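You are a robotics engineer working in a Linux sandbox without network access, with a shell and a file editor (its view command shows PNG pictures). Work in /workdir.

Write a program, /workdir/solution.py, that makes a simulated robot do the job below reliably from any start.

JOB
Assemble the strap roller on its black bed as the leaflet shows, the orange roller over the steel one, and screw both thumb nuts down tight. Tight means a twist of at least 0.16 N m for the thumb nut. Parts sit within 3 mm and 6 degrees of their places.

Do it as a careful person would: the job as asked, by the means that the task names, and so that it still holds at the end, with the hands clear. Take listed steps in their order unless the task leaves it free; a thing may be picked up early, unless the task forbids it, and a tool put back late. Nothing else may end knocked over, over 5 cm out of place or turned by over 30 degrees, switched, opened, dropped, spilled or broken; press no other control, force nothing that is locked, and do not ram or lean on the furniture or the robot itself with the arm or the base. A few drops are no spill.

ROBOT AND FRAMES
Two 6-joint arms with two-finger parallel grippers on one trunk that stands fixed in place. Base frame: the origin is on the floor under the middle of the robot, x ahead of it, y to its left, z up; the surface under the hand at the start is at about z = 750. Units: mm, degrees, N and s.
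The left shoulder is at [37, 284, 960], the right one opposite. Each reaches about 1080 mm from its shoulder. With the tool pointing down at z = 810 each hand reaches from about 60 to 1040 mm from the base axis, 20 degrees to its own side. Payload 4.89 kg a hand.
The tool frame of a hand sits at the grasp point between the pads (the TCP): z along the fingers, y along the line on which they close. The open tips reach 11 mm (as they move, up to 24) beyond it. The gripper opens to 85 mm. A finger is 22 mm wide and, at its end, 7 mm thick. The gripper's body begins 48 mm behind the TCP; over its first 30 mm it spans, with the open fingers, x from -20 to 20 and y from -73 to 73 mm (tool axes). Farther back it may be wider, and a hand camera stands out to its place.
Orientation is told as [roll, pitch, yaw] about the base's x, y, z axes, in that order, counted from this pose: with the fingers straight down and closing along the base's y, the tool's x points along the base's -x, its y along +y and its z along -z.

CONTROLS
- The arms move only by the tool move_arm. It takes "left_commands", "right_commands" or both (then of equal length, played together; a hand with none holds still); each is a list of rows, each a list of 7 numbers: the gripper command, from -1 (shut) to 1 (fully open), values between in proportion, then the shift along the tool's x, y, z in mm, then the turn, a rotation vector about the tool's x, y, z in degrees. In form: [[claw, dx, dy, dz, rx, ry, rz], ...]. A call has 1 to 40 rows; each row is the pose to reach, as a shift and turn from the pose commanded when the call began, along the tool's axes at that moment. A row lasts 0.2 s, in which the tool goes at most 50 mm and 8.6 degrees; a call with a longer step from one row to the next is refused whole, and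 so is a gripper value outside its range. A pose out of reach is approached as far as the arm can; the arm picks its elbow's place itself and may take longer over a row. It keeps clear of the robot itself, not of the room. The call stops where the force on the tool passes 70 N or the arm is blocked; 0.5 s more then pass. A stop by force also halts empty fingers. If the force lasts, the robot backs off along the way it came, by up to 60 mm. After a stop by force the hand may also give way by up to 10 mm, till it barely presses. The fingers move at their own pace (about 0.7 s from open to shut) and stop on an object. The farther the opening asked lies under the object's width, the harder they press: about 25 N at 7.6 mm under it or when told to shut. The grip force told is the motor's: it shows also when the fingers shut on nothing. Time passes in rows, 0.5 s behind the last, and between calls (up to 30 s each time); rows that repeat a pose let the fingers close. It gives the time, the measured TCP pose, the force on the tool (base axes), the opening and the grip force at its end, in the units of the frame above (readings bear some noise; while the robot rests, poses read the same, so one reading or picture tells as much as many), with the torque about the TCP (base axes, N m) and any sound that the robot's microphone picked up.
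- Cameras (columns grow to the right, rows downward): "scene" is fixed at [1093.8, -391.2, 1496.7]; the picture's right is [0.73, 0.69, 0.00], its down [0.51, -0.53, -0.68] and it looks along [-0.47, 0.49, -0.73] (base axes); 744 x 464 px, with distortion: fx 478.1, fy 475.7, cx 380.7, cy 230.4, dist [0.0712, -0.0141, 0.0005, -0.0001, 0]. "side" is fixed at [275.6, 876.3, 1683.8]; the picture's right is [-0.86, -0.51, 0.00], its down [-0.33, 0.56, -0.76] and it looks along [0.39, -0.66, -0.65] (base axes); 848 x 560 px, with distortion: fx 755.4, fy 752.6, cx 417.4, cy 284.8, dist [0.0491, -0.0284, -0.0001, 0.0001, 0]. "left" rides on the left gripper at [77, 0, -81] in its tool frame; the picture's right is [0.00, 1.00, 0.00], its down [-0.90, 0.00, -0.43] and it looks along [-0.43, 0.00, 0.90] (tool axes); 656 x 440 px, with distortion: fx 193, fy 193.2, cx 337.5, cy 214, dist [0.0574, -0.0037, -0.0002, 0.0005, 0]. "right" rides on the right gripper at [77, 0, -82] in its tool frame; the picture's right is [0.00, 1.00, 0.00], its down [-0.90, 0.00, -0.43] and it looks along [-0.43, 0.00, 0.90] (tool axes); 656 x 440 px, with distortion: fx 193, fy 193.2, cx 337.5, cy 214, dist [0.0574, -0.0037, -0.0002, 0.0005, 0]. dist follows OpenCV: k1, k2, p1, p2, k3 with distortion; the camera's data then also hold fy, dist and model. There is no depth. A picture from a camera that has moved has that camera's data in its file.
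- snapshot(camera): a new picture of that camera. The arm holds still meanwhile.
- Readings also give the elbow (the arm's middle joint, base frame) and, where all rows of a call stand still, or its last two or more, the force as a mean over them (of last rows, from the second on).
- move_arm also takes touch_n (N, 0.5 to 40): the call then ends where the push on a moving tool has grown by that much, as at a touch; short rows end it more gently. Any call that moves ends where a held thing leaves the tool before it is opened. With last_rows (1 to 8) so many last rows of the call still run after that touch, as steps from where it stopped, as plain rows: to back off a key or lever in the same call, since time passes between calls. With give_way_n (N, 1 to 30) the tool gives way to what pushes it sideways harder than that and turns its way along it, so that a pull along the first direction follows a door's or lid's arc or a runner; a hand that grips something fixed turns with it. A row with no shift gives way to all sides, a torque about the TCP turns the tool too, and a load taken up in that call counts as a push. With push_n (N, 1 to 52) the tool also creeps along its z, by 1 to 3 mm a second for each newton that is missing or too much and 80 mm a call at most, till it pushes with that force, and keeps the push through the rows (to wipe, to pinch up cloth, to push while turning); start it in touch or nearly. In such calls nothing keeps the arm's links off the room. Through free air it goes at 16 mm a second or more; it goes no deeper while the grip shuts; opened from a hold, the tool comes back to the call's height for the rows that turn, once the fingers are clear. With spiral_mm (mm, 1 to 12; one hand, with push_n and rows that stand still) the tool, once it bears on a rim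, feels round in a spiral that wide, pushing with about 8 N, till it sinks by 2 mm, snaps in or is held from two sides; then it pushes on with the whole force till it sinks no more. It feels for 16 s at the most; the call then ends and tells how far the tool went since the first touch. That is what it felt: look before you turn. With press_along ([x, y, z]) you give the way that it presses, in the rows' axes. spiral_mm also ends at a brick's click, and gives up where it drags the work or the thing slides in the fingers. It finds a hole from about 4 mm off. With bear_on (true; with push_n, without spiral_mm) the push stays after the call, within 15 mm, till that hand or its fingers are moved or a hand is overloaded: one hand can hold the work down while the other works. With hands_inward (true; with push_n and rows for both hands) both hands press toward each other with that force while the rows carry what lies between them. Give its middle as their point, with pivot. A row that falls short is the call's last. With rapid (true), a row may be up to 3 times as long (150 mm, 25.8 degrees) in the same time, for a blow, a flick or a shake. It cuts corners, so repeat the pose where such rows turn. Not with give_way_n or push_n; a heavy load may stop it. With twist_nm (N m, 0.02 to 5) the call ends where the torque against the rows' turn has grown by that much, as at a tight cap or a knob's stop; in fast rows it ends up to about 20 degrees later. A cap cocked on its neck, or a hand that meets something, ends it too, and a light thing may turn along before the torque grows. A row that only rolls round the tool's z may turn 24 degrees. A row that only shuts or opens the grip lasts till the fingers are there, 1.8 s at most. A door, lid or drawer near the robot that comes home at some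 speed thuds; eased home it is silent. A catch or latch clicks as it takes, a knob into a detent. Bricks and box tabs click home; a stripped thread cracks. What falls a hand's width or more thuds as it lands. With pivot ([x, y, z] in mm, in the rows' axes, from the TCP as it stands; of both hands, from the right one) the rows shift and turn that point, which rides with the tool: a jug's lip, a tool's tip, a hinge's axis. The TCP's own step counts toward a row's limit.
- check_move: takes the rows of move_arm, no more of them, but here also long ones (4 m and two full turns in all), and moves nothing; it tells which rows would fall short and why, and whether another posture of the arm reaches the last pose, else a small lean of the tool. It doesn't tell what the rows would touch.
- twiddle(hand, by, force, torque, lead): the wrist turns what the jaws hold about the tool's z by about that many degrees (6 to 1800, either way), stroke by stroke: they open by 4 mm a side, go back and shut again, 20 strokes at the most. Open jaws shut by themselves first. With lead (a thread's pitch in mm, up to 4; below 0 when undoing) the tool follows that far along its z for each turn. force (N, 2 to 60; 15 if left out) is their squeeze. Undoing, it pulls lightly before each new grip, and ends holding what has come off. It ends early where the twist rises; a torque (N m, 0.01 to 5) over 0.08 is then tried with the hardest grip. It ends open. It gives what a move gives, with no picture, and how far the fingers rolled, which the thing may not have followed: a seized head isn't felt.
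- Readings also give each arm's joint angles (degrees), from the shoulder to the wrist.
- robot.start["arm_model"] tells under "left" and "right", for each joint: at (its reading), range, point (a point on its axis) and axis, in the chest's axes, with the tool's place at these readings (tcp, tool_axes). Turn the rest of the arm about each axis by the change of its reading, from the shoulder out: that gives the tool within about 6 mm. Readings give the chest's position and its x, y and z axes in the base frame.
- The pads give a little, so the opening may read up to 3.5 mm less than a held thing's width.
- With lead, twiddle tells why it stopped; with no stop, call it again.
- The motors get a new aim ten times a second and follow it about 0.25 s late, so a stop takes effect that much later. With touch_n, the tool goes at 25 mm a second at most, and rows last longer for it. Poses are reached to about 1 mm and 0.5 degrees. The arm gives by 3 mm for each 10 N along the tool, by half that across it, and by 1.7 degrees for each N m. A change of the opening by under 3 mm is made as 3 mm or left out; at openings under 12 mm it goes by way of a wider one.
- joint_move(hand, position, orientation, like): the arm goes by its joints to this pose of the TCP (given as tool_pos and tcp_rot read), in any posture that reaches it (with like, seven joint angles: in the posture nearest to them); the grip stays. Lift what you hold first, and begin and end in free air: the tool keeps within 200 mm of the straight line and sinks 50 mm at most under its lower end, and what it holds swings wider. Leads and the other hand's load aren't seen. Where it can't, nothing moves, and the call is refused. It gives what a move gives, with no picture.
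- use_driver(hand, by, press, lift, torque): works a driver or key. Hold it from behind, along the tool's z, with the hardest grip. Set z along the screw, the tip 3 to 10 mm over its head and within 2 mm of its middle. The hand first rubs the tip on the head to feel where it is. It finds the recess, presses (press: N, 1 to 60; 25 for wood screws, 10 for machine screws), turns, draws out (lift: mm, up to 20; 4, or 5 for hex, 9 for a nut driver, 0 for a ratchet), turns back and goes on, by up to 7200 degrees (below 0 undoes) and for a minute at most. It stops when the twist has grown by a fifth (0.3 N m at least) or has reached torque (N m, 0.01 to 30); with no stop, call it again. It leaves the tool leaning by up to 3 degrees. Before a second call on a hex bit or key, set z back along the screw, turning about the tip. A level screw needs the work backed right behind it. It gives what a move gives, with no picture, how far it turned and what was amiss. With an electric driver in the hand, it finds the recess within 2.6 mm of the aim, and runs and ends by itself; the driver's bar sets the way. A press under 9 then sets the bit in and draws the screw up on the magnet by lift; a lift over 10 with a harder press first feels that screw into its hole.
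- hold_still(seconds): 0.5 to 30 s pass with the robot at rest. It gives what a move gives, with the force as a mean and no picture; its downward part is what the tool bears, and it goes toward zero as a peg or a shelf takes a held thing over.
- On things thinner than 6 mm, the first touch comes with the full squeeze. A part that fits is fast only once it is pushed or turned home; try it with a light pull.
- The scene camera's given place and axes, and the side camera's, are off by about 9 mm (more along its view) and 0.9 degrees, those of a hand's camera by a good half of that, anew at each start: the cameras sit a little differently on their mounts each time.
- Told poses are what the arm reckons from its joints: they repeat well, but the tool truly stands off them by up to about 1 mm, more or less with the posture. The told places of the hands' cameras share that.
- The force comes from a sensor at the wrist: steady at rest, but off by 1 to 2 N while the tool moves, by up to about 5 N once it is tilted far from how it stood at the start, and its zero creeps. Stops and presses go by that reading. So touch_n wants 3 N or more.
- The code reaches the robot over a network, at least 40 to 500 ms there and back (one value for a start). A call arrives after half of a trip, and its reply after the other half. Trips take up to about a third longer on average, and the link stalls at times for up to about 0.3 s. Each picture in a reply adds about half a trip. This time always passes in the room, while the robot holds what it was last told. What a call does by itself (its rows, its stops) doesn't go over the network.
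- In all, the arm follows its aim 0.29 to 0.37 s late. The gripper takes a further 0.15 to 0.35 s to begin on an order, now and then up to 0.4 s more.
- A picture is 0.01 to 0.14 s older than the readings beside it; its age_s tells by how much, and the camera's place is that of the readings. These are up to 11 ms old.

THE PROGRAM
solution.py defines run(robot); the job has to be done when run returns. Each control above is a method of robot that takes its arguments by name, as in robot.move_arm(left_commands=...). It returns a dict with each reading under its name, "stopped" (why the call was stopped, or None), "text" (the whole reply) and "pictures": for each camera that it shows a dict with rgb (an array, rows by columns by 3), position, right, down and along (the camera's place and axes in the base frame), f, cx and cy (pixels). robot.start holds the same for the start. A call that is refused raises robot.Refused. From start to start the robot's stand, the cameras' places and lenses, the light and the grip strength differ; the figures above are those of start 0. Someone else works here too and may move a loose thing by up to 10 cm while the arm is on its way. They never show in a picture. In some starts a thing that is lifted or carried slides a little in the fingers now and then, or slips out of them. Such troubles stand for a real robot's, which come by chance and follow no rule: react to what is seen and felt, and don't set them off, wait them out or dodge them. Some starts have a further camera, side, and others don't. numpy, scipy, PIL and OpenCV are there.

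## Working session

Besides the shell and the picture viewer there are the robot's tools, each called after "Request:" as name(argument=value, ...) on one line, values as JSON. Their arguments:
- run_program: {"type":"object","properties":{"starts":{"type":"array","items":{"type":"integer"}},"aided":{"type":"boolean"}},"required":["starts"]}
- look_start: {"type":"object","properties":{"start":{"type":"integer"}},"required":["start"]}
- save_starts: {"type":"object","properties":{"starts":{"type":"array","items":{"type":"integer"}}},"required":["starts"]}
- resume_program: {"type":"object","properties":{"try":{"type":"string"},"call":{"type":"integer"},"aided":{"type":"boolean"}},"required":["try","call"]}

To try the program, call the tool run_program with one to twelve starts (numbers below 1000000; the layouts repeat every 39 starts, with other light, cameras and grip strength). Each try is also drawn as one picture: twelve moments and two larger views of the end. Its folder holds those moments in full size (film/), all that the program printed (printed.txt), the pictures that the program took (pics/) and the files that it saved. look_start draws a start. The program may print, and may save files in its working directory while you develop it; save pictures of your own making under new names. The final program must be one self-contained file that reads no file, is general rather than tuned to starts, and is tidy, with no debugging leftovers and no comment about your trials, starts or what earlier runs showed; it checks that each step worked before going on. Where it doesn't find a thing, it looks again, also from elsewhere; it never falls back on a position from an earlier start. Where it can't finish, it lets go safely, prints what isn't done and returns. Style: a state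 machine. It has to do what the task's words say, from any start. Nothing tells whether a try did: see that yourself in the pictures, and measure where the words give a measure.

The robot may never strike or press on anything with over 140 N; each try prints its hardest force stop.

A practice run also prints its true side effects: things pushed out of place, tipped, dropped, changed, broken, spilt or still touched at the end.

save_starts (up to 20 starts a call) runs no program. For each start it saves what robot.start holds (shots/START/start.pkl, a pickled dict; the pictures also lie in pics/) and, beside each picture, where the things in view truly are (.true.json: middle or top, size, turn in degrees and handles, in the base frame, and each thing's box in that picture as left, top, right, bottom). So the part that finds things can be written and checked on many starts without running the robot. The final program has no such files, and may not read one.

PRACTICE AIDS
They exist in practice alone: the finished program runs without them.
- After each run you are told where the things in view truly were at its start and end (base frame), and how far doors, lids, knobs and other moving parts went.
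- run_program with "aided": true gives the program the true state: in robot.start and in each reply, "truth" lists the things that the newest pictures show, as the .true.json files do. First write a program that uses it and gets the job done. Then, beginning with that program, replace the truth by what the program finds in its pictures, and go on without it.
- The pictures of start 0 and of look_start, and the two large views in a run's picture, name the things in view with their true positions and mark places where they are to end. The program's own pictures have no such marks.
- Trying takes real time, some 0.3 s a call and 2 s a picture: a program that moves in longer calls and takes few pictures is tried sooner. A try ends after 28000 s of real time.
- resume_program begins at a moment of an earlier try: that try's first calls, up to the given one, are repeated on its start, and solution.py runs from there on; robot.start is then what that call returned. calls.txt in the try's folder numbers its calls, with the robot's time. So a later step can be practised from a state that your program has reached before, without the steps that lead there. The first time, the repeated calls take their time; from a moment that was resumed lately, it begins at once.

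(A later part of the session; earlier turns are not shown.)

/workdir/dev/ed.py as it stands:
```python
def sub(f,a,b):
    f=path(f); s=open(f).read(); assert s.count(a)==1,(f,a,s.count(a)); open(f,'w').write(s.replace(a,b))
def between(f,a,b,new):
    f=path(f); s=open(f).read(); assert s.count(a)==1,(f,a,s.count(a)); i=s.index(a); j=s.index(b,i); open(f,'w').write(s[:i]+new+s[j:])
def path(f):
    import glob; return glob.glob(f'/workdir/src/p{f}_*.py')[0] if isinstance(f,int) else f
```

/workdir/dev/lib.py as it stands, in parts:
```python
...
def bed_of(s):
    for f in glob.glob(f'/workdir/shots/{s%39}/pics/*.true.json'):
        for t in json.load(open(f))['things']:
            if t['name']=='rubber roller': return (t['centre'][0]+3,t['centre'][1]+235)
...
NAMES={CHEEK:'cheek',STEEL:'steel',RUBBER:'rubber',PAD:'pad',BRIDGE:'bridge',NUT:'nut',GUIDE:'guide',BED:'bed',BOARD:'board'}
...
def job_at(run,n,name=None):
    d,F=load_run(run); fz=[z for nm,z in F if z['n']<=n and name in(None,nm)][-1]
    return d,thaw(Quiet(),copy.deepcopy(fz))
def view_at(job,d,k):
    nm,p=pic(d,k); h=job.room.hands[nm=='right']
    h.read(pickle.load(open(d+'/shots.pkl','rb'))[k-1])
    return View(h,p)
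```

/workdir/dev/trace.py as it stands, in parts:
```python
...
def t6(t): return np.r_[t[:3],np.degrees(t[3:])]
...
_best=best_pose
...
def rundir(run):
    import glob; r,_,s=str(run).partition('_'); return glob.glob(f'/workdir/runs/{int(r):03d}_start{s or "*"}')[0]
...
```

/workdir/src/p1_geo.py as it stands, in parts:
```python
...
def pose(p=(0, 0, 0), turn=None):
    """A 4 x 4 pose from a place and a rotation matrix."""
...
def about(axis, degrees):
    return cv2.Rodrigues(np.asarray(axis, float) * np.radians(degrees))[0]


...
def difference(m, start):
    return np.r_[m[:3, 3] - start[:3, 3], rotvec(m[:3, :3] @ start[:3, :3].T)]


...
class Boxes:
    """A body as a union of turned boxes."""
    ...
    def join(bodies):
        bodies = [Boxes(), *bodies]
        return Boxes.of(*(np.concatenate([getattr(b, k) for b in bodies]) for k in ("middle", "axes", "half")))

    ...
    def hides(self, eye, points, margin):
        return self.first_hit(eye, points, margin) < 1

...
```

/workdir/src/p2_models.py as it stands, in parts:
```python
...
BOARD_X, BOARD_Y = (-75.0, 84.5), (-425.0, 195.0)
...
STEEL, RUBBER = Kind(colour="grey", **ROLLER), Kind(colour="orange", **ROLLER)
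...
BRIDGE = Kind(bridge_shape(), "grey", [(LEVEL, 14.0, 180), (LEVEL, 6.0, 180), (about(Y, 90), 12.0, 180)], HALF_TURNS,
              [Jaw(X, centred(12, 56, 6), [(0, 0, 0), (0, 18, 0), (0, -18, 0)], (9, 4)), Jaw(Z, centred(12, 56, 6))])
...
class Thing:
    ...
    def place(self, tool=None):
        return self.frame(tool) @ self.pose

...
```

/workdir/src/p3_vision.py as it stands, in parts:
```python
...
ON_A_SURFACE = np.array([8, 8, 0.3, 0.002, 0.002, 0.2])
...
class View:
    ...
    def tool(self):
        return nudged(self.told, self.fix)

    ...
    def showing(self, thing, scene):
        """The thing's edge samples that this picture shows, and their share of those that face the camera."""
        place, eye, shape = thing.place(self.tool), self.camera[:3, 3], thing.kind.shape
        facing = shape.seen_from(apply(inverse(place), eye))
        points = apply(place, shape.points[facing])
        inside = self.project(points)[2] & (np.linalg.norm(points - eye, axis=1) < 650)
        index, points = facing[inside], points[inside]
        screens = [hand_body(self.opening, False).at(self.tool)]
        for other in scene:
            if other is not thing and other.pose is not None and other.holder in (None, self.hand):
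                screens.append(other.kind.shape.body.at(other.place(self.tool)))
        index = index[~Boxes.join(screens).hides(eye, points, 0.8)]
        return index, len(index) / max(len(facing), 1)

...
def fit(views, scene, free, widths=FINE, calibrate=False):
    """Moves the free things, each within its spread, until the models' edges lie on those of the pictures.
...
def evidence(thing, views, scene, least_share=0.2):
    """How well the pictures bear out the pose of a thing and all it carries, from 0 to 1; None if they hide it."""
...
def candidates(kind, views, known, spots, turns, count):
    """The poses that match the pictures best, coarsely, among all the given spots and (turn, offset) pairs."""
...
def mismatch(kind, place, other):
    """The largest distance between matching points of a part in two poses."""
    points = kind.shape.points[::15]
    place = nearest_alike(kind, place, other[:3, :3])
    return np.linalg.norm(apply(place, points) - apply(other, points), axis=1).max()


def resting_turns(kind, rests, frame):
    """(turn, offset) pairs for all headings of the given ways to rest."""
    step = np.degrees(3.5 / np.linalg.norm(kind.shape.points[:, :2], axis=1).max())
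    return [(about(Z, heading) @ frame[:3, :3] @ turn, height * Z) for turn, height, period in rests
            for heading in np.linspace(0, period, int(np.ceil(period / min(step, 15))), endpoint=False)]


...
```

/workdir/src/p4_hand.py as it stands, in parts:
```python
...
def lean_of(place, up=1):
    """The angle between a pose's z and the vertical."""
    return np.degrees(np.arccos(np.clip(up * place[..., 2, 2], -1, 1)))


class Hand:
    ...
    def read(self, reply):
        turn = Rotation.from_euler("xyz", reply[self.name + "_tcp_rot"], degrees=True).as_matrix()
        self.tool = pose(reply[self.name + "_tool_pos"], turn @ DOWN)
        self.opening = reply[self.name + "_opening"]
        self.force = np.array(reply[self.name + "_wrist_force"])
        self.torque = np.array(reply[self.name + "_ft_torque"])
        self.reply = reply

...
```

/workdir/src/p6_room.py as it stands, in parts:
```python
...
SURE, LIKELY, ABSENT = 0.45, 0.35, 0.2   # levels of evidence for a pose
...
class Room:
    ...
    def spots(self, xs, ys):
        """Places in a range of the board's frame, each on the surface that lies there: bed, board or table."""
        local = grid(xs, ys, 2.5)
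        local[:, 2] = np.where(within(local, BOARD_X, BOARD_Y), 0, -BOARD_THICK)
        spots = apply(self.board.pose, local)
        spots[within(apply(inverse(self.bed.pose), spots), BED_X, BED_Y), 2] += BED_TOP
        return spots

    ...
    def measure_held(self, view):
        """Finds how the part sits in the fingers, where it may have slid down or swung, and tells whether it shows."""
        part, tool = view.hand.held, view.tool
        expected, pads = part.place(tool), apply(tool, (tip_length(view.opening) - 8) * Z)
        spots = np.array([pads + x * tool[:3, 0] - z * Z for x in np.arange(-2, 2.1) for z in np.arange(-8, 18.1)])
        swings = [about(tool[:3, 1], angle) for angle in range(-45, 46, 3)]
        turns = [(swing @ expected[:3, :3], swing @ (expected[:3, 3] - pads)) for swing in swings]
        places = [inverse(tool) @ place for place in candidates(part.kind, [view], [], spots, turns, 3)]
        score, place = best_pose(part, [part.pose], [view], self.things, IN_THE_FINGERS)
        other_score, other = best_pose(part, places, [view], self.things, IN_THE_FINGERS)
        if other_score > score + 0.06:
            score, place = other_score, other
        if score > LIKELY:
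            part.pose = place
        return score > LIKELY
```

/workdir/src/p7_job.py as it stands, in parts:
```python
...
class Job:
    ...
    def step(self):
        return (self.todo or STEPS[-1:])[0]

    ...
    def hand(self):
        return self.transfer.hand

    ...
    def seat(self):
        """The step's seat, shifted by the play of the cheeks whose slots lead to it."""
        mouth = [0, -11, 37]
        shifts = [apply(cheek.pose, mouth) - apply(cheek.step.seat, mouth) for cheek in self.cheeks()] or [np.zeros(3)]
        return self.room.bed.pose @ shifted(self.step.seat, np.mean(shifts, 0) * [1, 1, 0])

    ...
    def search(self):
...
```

View /workdir/v/a.png

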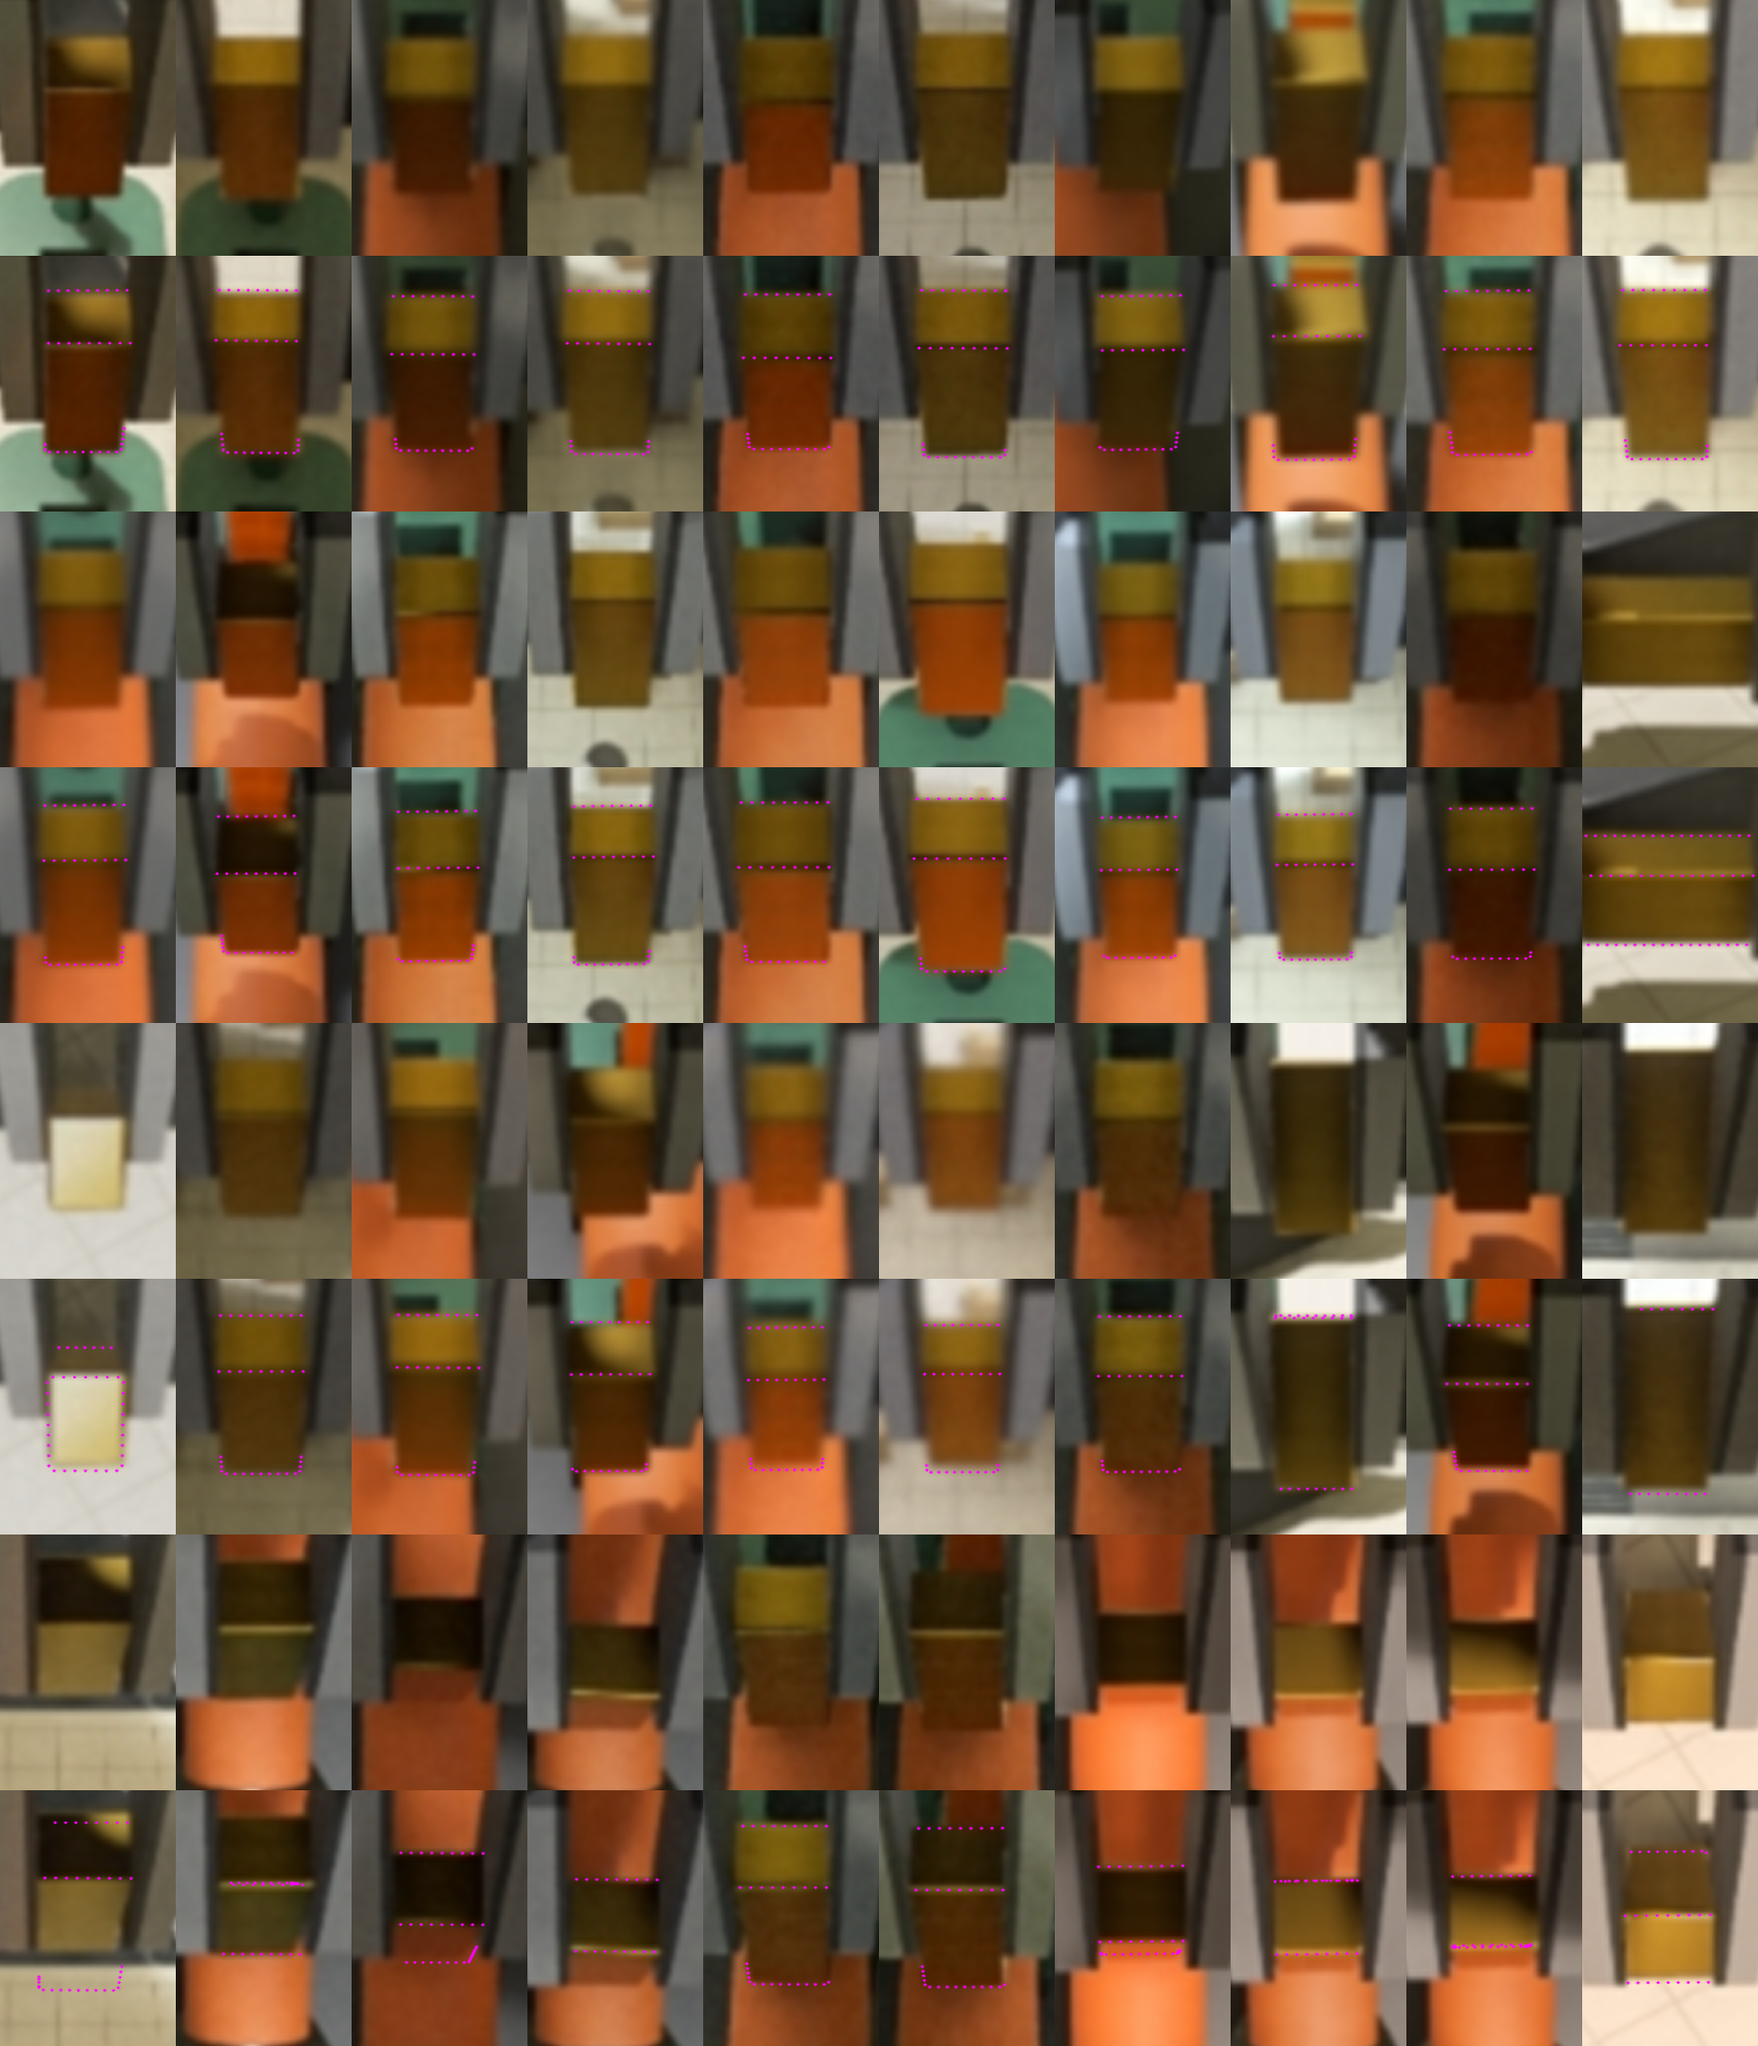

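```bash
cd /workdir && cp -r src src_v4 && cat > dev/t24.py <<'EOF'
exec(open('dev/lib.py').read())
import re,io,contextlib
TN={'cheek':'slotted cheek','steel':'steel roller','rubber':'rubber roller','pad':'brass pressure pad','bridge':'bridge bar','nut':'thumb nut','guide':'strap guide'}
def cases(runs,state,kind):
    for r in runs:
        for f in sorted(glob.glob(f'/workdir/runs/{r}_start*/log.txt')):
            L=open(f).read(); run=r+'_'+f.split('start')[1].split('/')[0]
            for m in re.finditer(r'== '+state+r' \[(.*?)\] #(\d+).*\n((?:(?!==).*\n)*)',L):
                if kind in m.group(1):
                    k=re.search(r'pic (\d+)',m.group(3))
                    if k: yield run,int(m.group(2)),int(k.group(1)),m.group(3),L[:m.end()]
LOG=[]
def best_pose(*a):
    r=_best(*a); LOG.append(r); return r
if __name__=='__main__':
  for run,n,k,txt,_ in cases(sys.argv[2:],'align',sys.argv[1]):
    if run=='020_16' and 346<n<420: continue
    d,job=job_at(run,n,'align'); v=view_at(job,d,k); part=job.part; exp=part.pose
    T=re.findall('TRUTH '+TN[NAMES[part.kind]]+r' \(([^)]*)\) (\S+) (\S+)',txt)
    LOG.clear(); ok=job.room.measure_held(v); P=part.place(v.tool)
    tr=min([(np.linalg.norm(P[:3,3]-np.array(t[0].split(','),float)),i) for i,t in enumerate(T)] or [(0,None)])[1]
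    s='' if tr is None else f"err {P[:3,3]-np.array(T[tr][0].split(','),float)} tilt {lean_of(P):.0f} true {T[tr][2]}"
    print(run,n,NAMES[part.kind],ok,[round(float(l[0]),2) for l in LOG],'d',t6(difference(part.pose,exp))[[0,2,4]],s)
EOF
python3 - <<'EOF'
exec(open('/workdir/dev/ed.py').read())
sub(3,"index = index[~Boxes.join(screens).hides(eye, points, 0.8)]","index = index[~Boxes.join(screens).hides(eye, points, -0.3 if thing.holder else 0.8)]")
sub(6,"for x in np.arange(-2, 2.1) for z in np.arange(-8, 18.1)])","for x in (-0.7, 0, 0.7) for z in np.arange(-4, 26.1)])")
sub(6,"range(-45, 46, 3)","range(-60, 61, 3)")
EOF
python3 dev/t24.py pad 019 020
```

```text
019_10 147 pad True [0.71, 0.72] d [-0.19  0.83 -0.17] err [-0.42  0.14 -0.54] tilt 0 true 0
019_10 166 pad True [0.69, 0.69] d [-0.25  0.7   1.74] err [ 0.39 -1.66 -0.62] tilt 2 true 0
019_3 134 pad True [0.63, 0.64] d [-0.56  0.27  1.31] err [ 0.62 -0.97  1.63] tilt 1 true 0
019_3 152 pad True [0.7, 0.71] d [-0.82  0.34  0.49] err [-0.27 -1.96  0.83] tilt 0 true 0
019_4 137 pad True [0.57, 0.56] d [-0.14 -0.06  0.73] err [-0.49 -1.58  0.85] tilt 1 true 0
019_4 155 pad True [0.76, 0.76] d [-0.41 -0.01  1.09] err [-0.4  -1.31  1.18] tilt 1 true 1
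019_5 137 pad True [0.72, 0.71] d [-0.48 -0.16  0.85] err [ 0.25 -0.23  0.82] tilt 1 true 0
019_5 156 pad True [0.63, 0.66] d [-0.35  0.39 -0.96] err [ 0.07  2.59 -0.55] tilt 1 true 1
019_6 134 pad True [0.65, 0.65] d [-0.45  0.71  1.3 ] err [ 0.15 -1.8   0.2 ] tilt 1 true 0
019_6 152 pad True [0.71, 0.71] d [-0.42  0.05  0.77] err [ 0.07 -0.88  0.79] tilt 1 true 0
019_7 131 pad True [0.58, 0.53] d [-0.58  0.77  0.76] err [ 0.96 -0.94  0.87] tilt 1 true 0
019_7 157 pad True [0.6, 0.6] d [0.08 0.3  0.2 ] err [0.82 0.63 0.18] tilt 0 true 0
019_8 131 pad True [0.61, 0.63] d [-0.3   0.71  0.31] err [-0.47 -1.74 -0.72] tilt 0 true 1
019_8 148 pad True [0.73, 0.74] d [-0.37  0.41  0.92] err [-0.65 -0.74 -0.6 ] tilt 1 true 0
019_9 133 pad True [0.58, 0.57] d [-0.01  0.43 -0.3 ] err [ 0.13 -0.55 -0.62] tilt 0 true 0
019_9 150 pad True [0.64, 0.64] d [-0.57  0.6   0.78] err [-0.09 -0.8  -0.06] tilt 1 true 0
020_11 273 pad True [0.58, 0.56] d [-0.4   0.82  0.31] err [-0.27 -0.16  0.41] tilt 0 true 0
020_11 308 pad True [0.71, 0.71] d [-0.26  0.38 -0.07] err [ 0.04 -0.5  -1.11] tilt 0 true 0
020_12 259 pad True [0.61, 0.61] d [-0.09 -0.13  0.71] err [-0.08  0.34  0.02] tilt 1 true 0
020_12 304 pad True [0.7, 0.7] d [-0.41  0.12 -0.9 ] err [ 0.16 -0.19 -0.29] tilt 90 true 90
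020_12 323 pad True [0.58, 0.39] d [-0.65  0.13 -0.51] err [ 0.74 -0.1  -0.77] tilt 1 true 1
020_12 341 pad True [0.68, 0.69] d [-0.29  0.02  1.35] err [-0.01 -0.98 -1.21] tilt 2 true 0
020_13 201 pad True [0.71, 0.7] d [-0.41  0.36  1.09] err [ 0.02 -1.61 -0.66] tilt 1 true 0
020_13 264 pad True [0.63, 0.62] d [ 0.11  0.25 -0.02] err [ 0.17  0.38 -0.86] tilt 0 true 0
020_14 132 pad True [0.53, 0.52] d [-1.   -0.37  0.93] err [ 0.2  -0.72  0.68] tilt 1 true 0
020_14 150 pad True [0.63, 0.63] d [-1.13  0.05  0.69] err [ 0.06 -0.47 -0.06] tilt 1 true 0
020_15 201 pad True [0.69, 0.66] d [-0.46  0.5   1.47] err [-0.44 -0.89  0.65] tilt 1 true 0
020_15 283 pad True [0.76, 0.75] d [0.04 0.31 0.78] err [1.04 0.02 0.2 ] tilt 1 true 180
020_15 301 pad True [0.64, 0.62] d [-0.22 -0.2  -0.14] err [0.44 0.06 0.59] tilt 0 true 179
020_16 326 pad True [0.64, 0.65] d [-0.52 -0.31  0.01] err [-0.01 -0.18  0.67] tilt 0 true 0
020_16 342 pad True [0.63, 0.79] d [ -5.96   7.56 -42.63] err [ 0.44  2.9  -8.72] tilt 43 true 17
020_16 346 pad True [0.62, 0.61] d [ 0.23 -0.11  0.05] err [-0.56  2.28 -9.77] tilt 0 true 26
020_16 441 pad True [0.52, 0.68] d [ -4.25  -0.52 -14.86] err [ 0.62 -4.34 -0.62] tilt 15 true 3
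020_16 444 pad True [0.72, 0.0] d [-0.04  0.01 -0.01] err [-0.09 -5.49 -4.22] tilt 0 true 17
020_17 221 pad True [0.74, 0.73] d [-0.25 -0.25  0.08] err [-0.4  -0.68  0.45] tilt 0 true 0
020_17 307 pad True [0.69, 0.69] d [-0.19 -0.04  0.45] err [-0.96  0.32  1.  ] tilt 1 true 0
020_19 186 pad True [0.56, 0.75] d [ -8.46   7.43 -10.34] err [-0.18 -3.74 -7.45] tilt 11 true 2
020_19 189 pad True [0.71, 0.0] d [-0.51  0.13  0.39] err [ 0.49 -3.38 -1.39] tilt 0 true 12
020_19 192 pad True [0.78, 0.0] d [ 0.17 -0.35 -0.18] err [-0.08 -1.8  -7.62] tilt 0 true 6
020_19 262 pad True [0.74, 0.68] d [-0.84  0.07 -1.2 ] err [0.67 2.03 1.6 ] tilt 1 true 2
020_19 279 pad True [0.53, 0.55] d [-0.25  1.12  0.  ] err [ 0.15 -0.1   0.5 ] tilt 1 true 0
020_19 296 pad True [0.76, 0.77] d [-0.54 -0.07  1.01] err [0.24 0.32 1.64] tilt 1 true 1
```

```bash
cd /workdir && for k in cheek roller bridge nut guide; do python3 dev/t24.py $k 019 020; done > v/t24.txt; wc -l v/t24.txt; awk '{print}' v/t24.txt | python3 -c "
import sys,re,numpy as np
E={}
for l in sys.stdin:
    d=np.array(re.search(r'd \[([^\]]*)\]',l).group(1).split(),float); e=re.search(r'err \[([^\]]*)\]',l); e=np.array(e.group(1).split(),float) if e else np.zeros(3)
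    E.setdefault(l.split()[2],[]).append(e)
    if abs(d[:2]).max()>1.8 or abs(d[2])>3 or abs(e).max()>2.5 or 'False' in l: print(l.strip())
for k,v in E.items(): print(k,len(v),np.round(np.mean(v,0),2),np.round(np.median(np.abs(v),0),2))
"
```

```text
128 v/t24.txt
019_10 55 cheek True [0.68, 0.68] d [-0.06  2.55 -0.72] err [ 0.67 -0.18  2.1 ] tilt 1 true 1
019_10 73 cheek True [0.47, 0.72] d [0.83 5.3  1.03] err [ 0.32 -0.37  0.49] tilt 1 true 1
020_15 102 cheek True [0.72, 0.72] d [0.82 2.26 1.04] err [ 0.16 -0.42  0.91] tilt 1 true 1
020_17 106 cheek True [0.7, 0.77] d [-1.89 -0.26 -5.13] err [-0.41 -0.24  1.56] tilt 5 true 5
020_19 73 cheek True [0.4, 0.77] d [0.47 5.18 1.4 ] err [0.48 0.32 1.91] tilt 1 true 1
020_13 155 steel True [0.64, 0.64] d [-0.04 -1.33 -3.54] err [ 0.06  0.28 -0.95] tilt 12 true 88
019_10 204 bridge True [0.75, 0.75] d [-0.09  1.81  1.15] err [ 0.68 -0.17  0.36] tilt 179 true 1
020_11 559 guide True [0.19, 0.37] d [ 7.68 24.2  33.88] err [ 4.74  0.38 -0.82] tilt 34 true 45
020_11 565 guide True [0.28, 0.75] d [ 8.1   5.22 29.44] err [ 0.04 -0.28 -0.07] tilt 29 true 29
020_15 668 guide True [0.38, 0.72] d [0.46 5.81 2.83] err [ 0.57 -0.3   0.25] tilt 3 true 3
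020_19 593 guide True [0.38, 0.72] d [ 1.04  3.23 -1.35] err [0.65 0.44 1.1 ] tilt 1 true 0
cheek 36 [ 0.05 -0.19  0.98] [0.24 0.32 0.9 ]
steel 16 [ 0.01 -0.04 -0.1 ] [0.42 0.44 0.42]
rubber 15 [ 0.06 -0.33  0.22] [0.22 0.45 0.43]
bridge 14 [0.06 0.16 0.79] [0.42 0.22 0.95]
nut 33 [0.58 0.16 0.28] [0.55 0.35 0.61]
guide 14 [0.53 0.1  0.36] [0.44 0.29 0.42]
```

```bash
cd /workdir && python3 - <<'EOF'
exec(open('/workdir/dev/ed.py').read())
sub(6,"for x in (-0.7, 0, 0.7) for z in","for x in range(-3, 4) for z in")
sub(6,"""        if other_score > score + 0.06:
            score, place = other_score, other""","""        if other_score > score and other_score - score > min(0.3, 0.05 + 0.02 * mismatch(part.kind, other, part.pose)):
            score, place = other_score, other""")
EOF
python3 dev/t24.py pad 020 | tail -14;  python3 dev/t24.py guide 020 | head -4
cat > dev/t25.py <<'EOF'
exec(open('dev/t24.py').read().split("if __name__")[0])
for run,n,k,txt,L in cases(sys.argv[1:],'check','pad'):
    T=re.findall(r'TRUTH brass pressure pad \(([^)]*)\) (\S+) (\S+)',txt); B=re.findall(r'TRUTH roller bed \(([^)]*)\) (\S+)',L)
    d,job=job_at(run,n,'check')
    if not job.transfer.to_seat or not T: continue
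    s=int(run.split('_')[1]); b=np.array(B[-1][0].split(','),float)[:2] if B else np.array(bed_of(s))
    p=np.array(T[0][0].split(','),float); side=np.sign(job.step.seat[1,3])
    bb=re.findall(r'best pad of \d+ (?:ev=([\d.]+) \[([^\]]*)\])',txt)
    print(run,n,'side',side,'cam',np.sign(job.hand.tool[1,0]),'lean',round(lean_of(job.hand.tool,-1)),'true off',p[:2]-b-[12,43*side],'outward',(p[1]-b[1])*side-43,T[0][2],bb[0][0] if bb else None,(np.array(bb[0][1].split(),float)[:3]-p) if bb else '')
EOF
python3 dev/t25.py 019 020
```

```text
020_15 301 pad True [0.64, 0.65] d [-0.22 -0.2  -0.14] err [0.44 0.06 0.59] tilt 0 true 179
020_16 326 pad True [0.64, 0.66] d [-0.52 -0.31  0.01] err [-0.01 -0.18  0.67] tilt 0 true 0
020_16 342 pad True [0.63, 0.8] d [-0.53 -0.98 -3.69] err [ 0.18 -2.98 -0.49] tilt 4 true 17
020_16 346 pad True [0.62, 0.56] d [ 0.23 -0.11  0.05] err [-0.56  2.28 -9.77] tilt 0 true 26
020_16 441 pad True [0.52, 0.7] d [-0.61  0.01 -0.94] err [ 0.74 -0.77  0.29] tilt 1 true 3
020_16 444 pad True [0.72, 0.56] d [-0.04  0.01 -0.01] err [-0.09 -5.49 -4.22] tilt 0 true 17
020_17 221 pad True [0.74, 0.76] d [-0.25 -0.25  0.08] err [-0.4  -0.68  0.45] tilt 0 true 0
020_17 307 pad True [0.69, 0.68] d [-0.19 -0.04  0.45] err [-0.96  0.32  1.  ] tilt 1 true 0
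020_19 186 pad True [0.56, 0.79] d [ -4.45   2.34 -10.15] err [-0.09 -2.81 -1.03] tilt 10 true 2
020_19 189 pad True [0.71, 0.55] d [-0.51  0.13  0.39] err [ 0.49 -3.38 -1.39] tilt 0 true 12
020_19 192 pad True [0.78, 0.0] d [ 0.17 -0.35 -0.18] err [-0.08 -1.8  -7.62] tilt 0 true 6
020_19 262 pad True [0.74, 0.69] d [-0.84  0.07 -1.2 ] err [0.67 2.03 1.6 ] tilt 1 true 2
020_19 279 pad True [0.53, 0.58] d [-0.25  1.12  0.  ] err [ 0.15 -0.1   0.5 ] tilt 1 true 0
020_19 296 pad True [0.76, 0.76] d [-0.54 -0.07  1.01] err [0.24 0.32 1.64] tilt 1 true 1
020_11 559 guide False [0.19, 0.41] d [0. 0. 0.] err [ 9.19 -0.   24.17] tilt 0 true 45
020_11 565 guide True [0.28, 0.76] d [ 7.86  5.56 28.87] err [ 0.39 -0.28 -0.29] tilt 29 true 29
020_11 568 guide True [0.7, 0.7] d [-0.39  1.02 -0.32] err [-0.02  0.17 -0.4 ] tilt 0 true 0
020_13 499 guide True [0.72, 0.72] d [-0.13 -0.04  0.11] err [ 0.34 -0.    0.16] tilt 0 true 0
019_10 155 side 1.0 cam -1.0 lean 2 true off [ 1. -1.] outward -1.0 0 0.69 [-0.31  0.18 -0.26]
019_10 173 side -1.0 cam 1.0 lean 5 true off [0. 0.] outward 0.0 0 0.74 [ 0.17 -0.56  0.42]
019_3 142 side 1.0 cam 1.0 lean 1 true off [1. 0.] outward 0.0 0 0.47 [-0.87 -1.82 -0.11]
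019_3 159 side -1.0 cam 1.0 lean 3 true off [ 0. -2.] outward 2.0 137 0.31 [-0.14  1.56 -7.45]
019_4 145 side 1.0 cam 1.0 lean 3 true off [1. 0.] outward 0.0 1 0.63 [-0.36 -1.01  0.97]
019_4 166 side -1.0 cam 1.0 lean 4 true off [ 1. 85.] outward -85.0 0 0.28 [ -0.11 -84.9   -2.75]
019_5 145 side 1.0 cam 1.0 lean 3 true off [ 1. -1.] outward -1.0 2 0.45 [0.18 0.15 0.77]
019_5 163 side -1.0 cam -1.0 lean 6 true off [ 1. -2.] outward 2.0 2 0.31 [-1.2   2.06  0.39]
019_6 142 side 1.0 cam 1.0 lean 1 true off [0. 1.] outward 1.0 2 0.61 [-0.52 -1.38  0.46]
019_6 159 side -1.0 cam 1.0 lean 4 true off [ 0. -1.] outward 1.0 133 0.29 [-0.03  1.01 -7.7 ]
019_7 138 side 1.0 cam 1.0 lean 1 true off [ 1. -1.] outward -1.0 0 0.45 [-0.55 -0.43  1.47]
019_7 165 side -1.0 cam -1.0 lean 3 true off [ 0. 85.] outward -85.0 0 0.37 [  0.58 -85.29   0.21]
019_8 138 side 1.0 cam 1.0 lean 3 true off [1. 0.] outward 0.0 0 0.61 [-0.48 -0.56 -0.01]
019_8 159 side -1.0 cam 1.0 lean 4 true off [0. 0.] outward 0.0 99 0.32 [-0.38  2.44 -5.02]
019_9 140 side 1.0 cam 1.0 lean 4 true off [0. 0.] outward 0.0 4 0.66 [-1.06 -0.9   0.5 ]
019_9 157 side -1.0 cam 1.0 lean 4 true off [0. 0.] outward 0.0 1 0.71 [-0.33 -0.72  0.37]
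020_11 281 side 1.0 cam 1.0 lean 1 true off [1. 1.] outward 1.0 1 0.39 [-1.58 -0.74 -1.2 ]
020_12 266 side 1.0 cam 1.0 lean 2 true off [1. 0.] outward 0.0 5 0.47 [ 0.22  0.   -0.14]
020_12 349 side -1.0 cam 1.0 lean 5 true off [ 0. 86.] outward -86.0 0 0.76 [  0.2  -86.34  -0.56]
020_13 209 side 1.0 cam 1.0 lean 4 true off [0. 0.] outward 0.0 2 0.27 [-1.61 -1.42 -0.74]
020_13 271 side -1.0 cam -1.0 lean 3 true off [0. 0.] outward 0.0 1 0.69 [-0.15  0.02 -0.84]
020_14 140 side 1.0 cam 1.0 lean 1 true off [0. 0.] outward 0.0 1 0.54 [-0.78  0.07  1.24]
020_14 157 side -1.0 cam 1.0 lean 2 true off [0. 2.] outward -2.0 1 0.64 [ 0.39 -1.72 -0.97]
020_15 308 side -1.0 cam -1.0 lean 3 true off [1. 0.] outward 0.0 174 0.69 [ 0.83 -0.66  0.4 ]
020_16 414 side 1.0 cam 1.0 lean 39 true off [ 1. -6.] outward -6.0 43 0.42 [0.22 7.44 0.12]
020_16 453 side 1.0 cam 1.0 lean 41 true off [ 0. -7.] outward -7.0 76 0.50 [1.37 3.51 6.8 ]
020_17 314 side -1.0 cam -1.0 lean 3 true off [ 0. 85.] outward -85.0 0 0.63 [ -1.24 -84.65   0.97]
020_19 199 side 1.0 cam 1.0 lean 34 true off [  0. -10.] outward -10.0 90 0.21 [-0.5   8.9   3.29]
020_19 286 side 1.0 cam 1.0 lean 4 true off [0. 0.] outward 0.0 0 0.59 [0.37 0.48 1.77]
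```

```bash
cd /workdir && python3 - <<'EOF'
exec(open('/workdir/dev/ed.py').read())
sub(6,"""        if other_score > score and other_score - score > min(0.3, 0.05 + 0.02 * mismatch(part.kind, other, part.pose)):
""","""        if other_score > score + (0.06 if score < SURE + 0.05 else 0.3):
""")
EOF
cat > dev/t26.py <<'EOF'
exec(open('dev/t24.py').read().split("if __name__")[0])
for r in sys.argv[1:]:
  for f in sorted(glob.glob(f'/workdir/runs/{r}_start*/log.txt')):
    L=open(f).read(); s=int(f.split('start')[1].split('/')[0]); run=f'{r}_{s}'
    m=re.search(r'== choose .*#(\d+)',L); ks=[int(k) for k in re.findall(r'pic (\d+)',L[:m.start()])][-5:]
    d,job=job_at(run,int(m.group(1)),'choose'); rm=job.room; scans=[view_at(job,d,k) for k in ks]
    part=[p for p in rm.parts if p.kind is STEEL][0]; br=[p for p in rm.parts if p.kind is BRIDGE][0]; part.pose=br.pose=None
    true=rm.board.pose@pose([57,-235,19])
    known=[t for t in rm.things if t.pose is not None and t is not rm.board]
    t=time.time(); pl=candidates(STEEL,scans,known,rm.spots(BOARD_X,BOARD_Y),resting_turns(STEEL,STEEL.rests[:1],rm.board.pose),40); t=time.time()-t
    mm=[mismatch(STEEL,p,true) for p in pl]
    print(run,f'{t:.1f}s',[(i,round(x,1)) for i,x in enumerate(mm) if x<8][:4],[round(x) for x in mm[:8]])
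EOF
python3 dev/t26.py 019 020
```

```text
019_10 2.3s [(0, np.float64(0.5))] [0, 11, 10, 15, 45, 52, 120, 47]
019_3 1.8s [(0, np.float64(0.5))] [0, 9, 9, 14, 19, 14, 18, 120]
019_4 1.9s [(0, np.float64(0.5))] [0, 9, 10, 10, 16, 13, 17, 14]
019_5 1.9s [(0, np.float64(5.5)), (1, np.float64(3.9)), (4, np.float64(7.0))] [5, 4, 15, 12, 7, 14, 24, 120]
019_6 1.9s [(0, np.float64(3.0))] [3, 22, 17, 10, 26, 26, 46, 122]
019_7 2.2s [(0, np.float64(0.5))] [0, 9, 10, 16, 13, 15, 58, 45]
019_8 2.2s [(0, np.float64(0.5))] [0, 22, 20, 20, 22, 29, 117, 22]
019_9 2.0s [(0, np.float64(0.5))] [0, 9, 10, 13, 15, 21, 19, 10]
020_11 1.8s [(0, np.float64(0.5))] [0, 9, 9, 21, 24, 11, 15, 12]
020_12 1.9s [(0, np.float64(2.0)), (2, np.float64(7.4))] [2, 9, 7, 15, 13, 14, 118, 122]
020_13 1.9s [(0, np.float64(0.5)), (1, np.float64(7.4))] [0, 7, 9, 15, 21, 10, 25, 122]
020_14 1.9s [(0, np.float64(0.5)), (2, np.float64(7.4))] [0, 9, 7, 115, 120, 196, 43, 52]
020_15 2.2s [(0, np.float64(5.4)), (1, np.float64(4.0))] [5, 4, 15, 10, 14, 15, 13, 56]
020_16 2.1s [(1, np.float64(3.0))] [17, 3, 21, 17, 22, 21, 117, 25]
020_17 2.0s [(0, np.float64(2.0)), (2, np.float64(7.4))] [2, 9, 7, 10, 13, 15, 10, 18]
020_19 1.8s [(0, np.float64(0.5))] [0, 9, 20, 21, 21, 22, 19, 29]
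```

```bash
cd /workdir && cat > dev/t26.py <<'EOF'
exec(open('dev/t24.py').read().split("if __name__")[0])
for run in sys.argv[1:]:
    L=open(rundir(run)+'/log.txt').read()
    m=re.search(r'== choose .*#(\d+)',L); ks=[int(k) for k in re.findall(r'pic (\d+)',L[:m.start()])][-5:]
    d,job=job_at(run,int(m.group(1)),'choose'); rm=job.room; scans=[view_at(job,d,k) for k in ks]
    part=[p for p in rm.parts if p.kind is STEEL][0]; br=[p for p in rm.parts if p.kind is BRIDGE][0]; part.pose=br.pose=None
    true=rm.board.pose@pose([57,-235,19])
    print(run)
    for W in ((2.5, 1.8, 1.3, 1.0, 0.8, 0.7),(1.5,1.2,1.0,0.8,0.7,0.7)):
      for dy in (0,3):
        out=[]
        for dx in range(-6,7):
            part.pose=true@pose([dx,dy,0],about(Z,1.5)); fit(scans,rm.things,{part:ON_A_SURFACE},W); out.append(f'{mismatch(STEEL,part.pose,true):.0f}/{evidence(part,scans,rm.things):.2f}')
        print(W[0],dy,' '.join(out))
EOF
python3 dev/t26.py 20_16 19_5 20_15 19_6
```

```text
20_16
2.5 0 6/0.52 5/0.54 2/0.58 0/0.60 0/0.60 0/0.60 0/0.60 0/0.60 0/0.60 0/0.60 0/0.60 1/0.59 4/0.40
2.5 3 6/0.52 4/0.54 1/0.59 0/0.60 0/0.60 0/0.60 0/0.60 0/0.60 0/0.60 0/0.60 0/0.60 2/0.52 5/0.39
1.5 0 5/0.43 6/0.50 5/0.53 4/0.55 0/0.60 0/0.60 0/0.60 0/0.60 0/0.60 0/0.60 5/0.47 6/0.42 5/0.39
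1.5 3 5/0.41 6/0.48 5/0.52 3/0.57 0/0.60 0/0.60 0/0.60 0/0.60 0/0.60 0/0.60 6/0.44 5/0.39 6/0.37
19_5
2.5 0 5/0.50 5/0.51 4/0.51 4/0.51 2/0.54 1/0.55 1/0.56 1/0.56 1/0.55 1/0.54 1/0.54 6/0.45 6/0.38
2.5 3 5/0.50 5/0.50 4/0.51 4/0.51 2/0.54 1/0.55 1/0.55 1/0.56 1/0.56 1/0.55 1/0.54 6/0.43 6/0.38
1.5 0 5/0.46 5/0.47 5/0.50 5/0.51 4/0.52 1/0.55 1/0.55 1/0.56 1/0.55 1/0.54 5/0.46 7/0.41 6/0.37
1.5 3 5/0.47 5/0.48 5/0.50 5/0.51 4/0.51 1/0.55 1/0.56 1/0.56 1/0.55 1/0.54 7/0.44 7/0.40 6/0.38
20_15
2.5 0 4/0.55 4/0.59 3/0.62 2/0.65 1/0.66 0/0.66 0/0.66 0/0.66 0/0.66 0/0.67 1/0.67 5/0.53 6/0.47
2.5 3 4/0.57 4/0.59 3/0.61 2/0.65 1/0.66 0/0.66 0/0.66 0/0.66 0/0.66 0/0.67 1/0.67 6/0.53 6/0.46
1.5 0 4/0.54 4/0.54 4/0.58 4/0.60 2/0.66 0/0.66 0/0.66 0/0.66 0/0.66 1/0.67 5/0.54 7/0.49 6/0.44
1.5 3 4/0.55 4/0.54 4/0.57 4/0.60 2/0.66 0/0.66 0/0.66 0/0.66 0/0.67 1/0.67 6/0.53 7/0.48 5/0.41
19_6
2.5 0 5/0.48 5/0.50 4/0.52 2/0.55 1/0.57 1/0.57 1/0.57 1/0.57 1/0.57 1/0.57 1/0.56 6/0.39 5/0.39
2.5 3 5/0.46 5/0.51 4/0.52 1/0.56 1/0.57 1/0.57 1/0.57 1/0.57 1/0.57 1/0.56 1/0.57 5/0.37 5/0.39
1.5 0 4/0.41 4/0.43 5/0.49 4/0.51 1/0.56 1/0.57 1/0.57 1/0.57 1/0.57 1/0.57 7/0.41 5/0.39 5/0.40
1.5 3 5/0.36 5/0.38 6/0.44 4/0.52 1/0.56 1/0.57 1/0.57 1/0.57 1/0.57 1/0.57 6/0.39 5/0.39 5/0.39
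```

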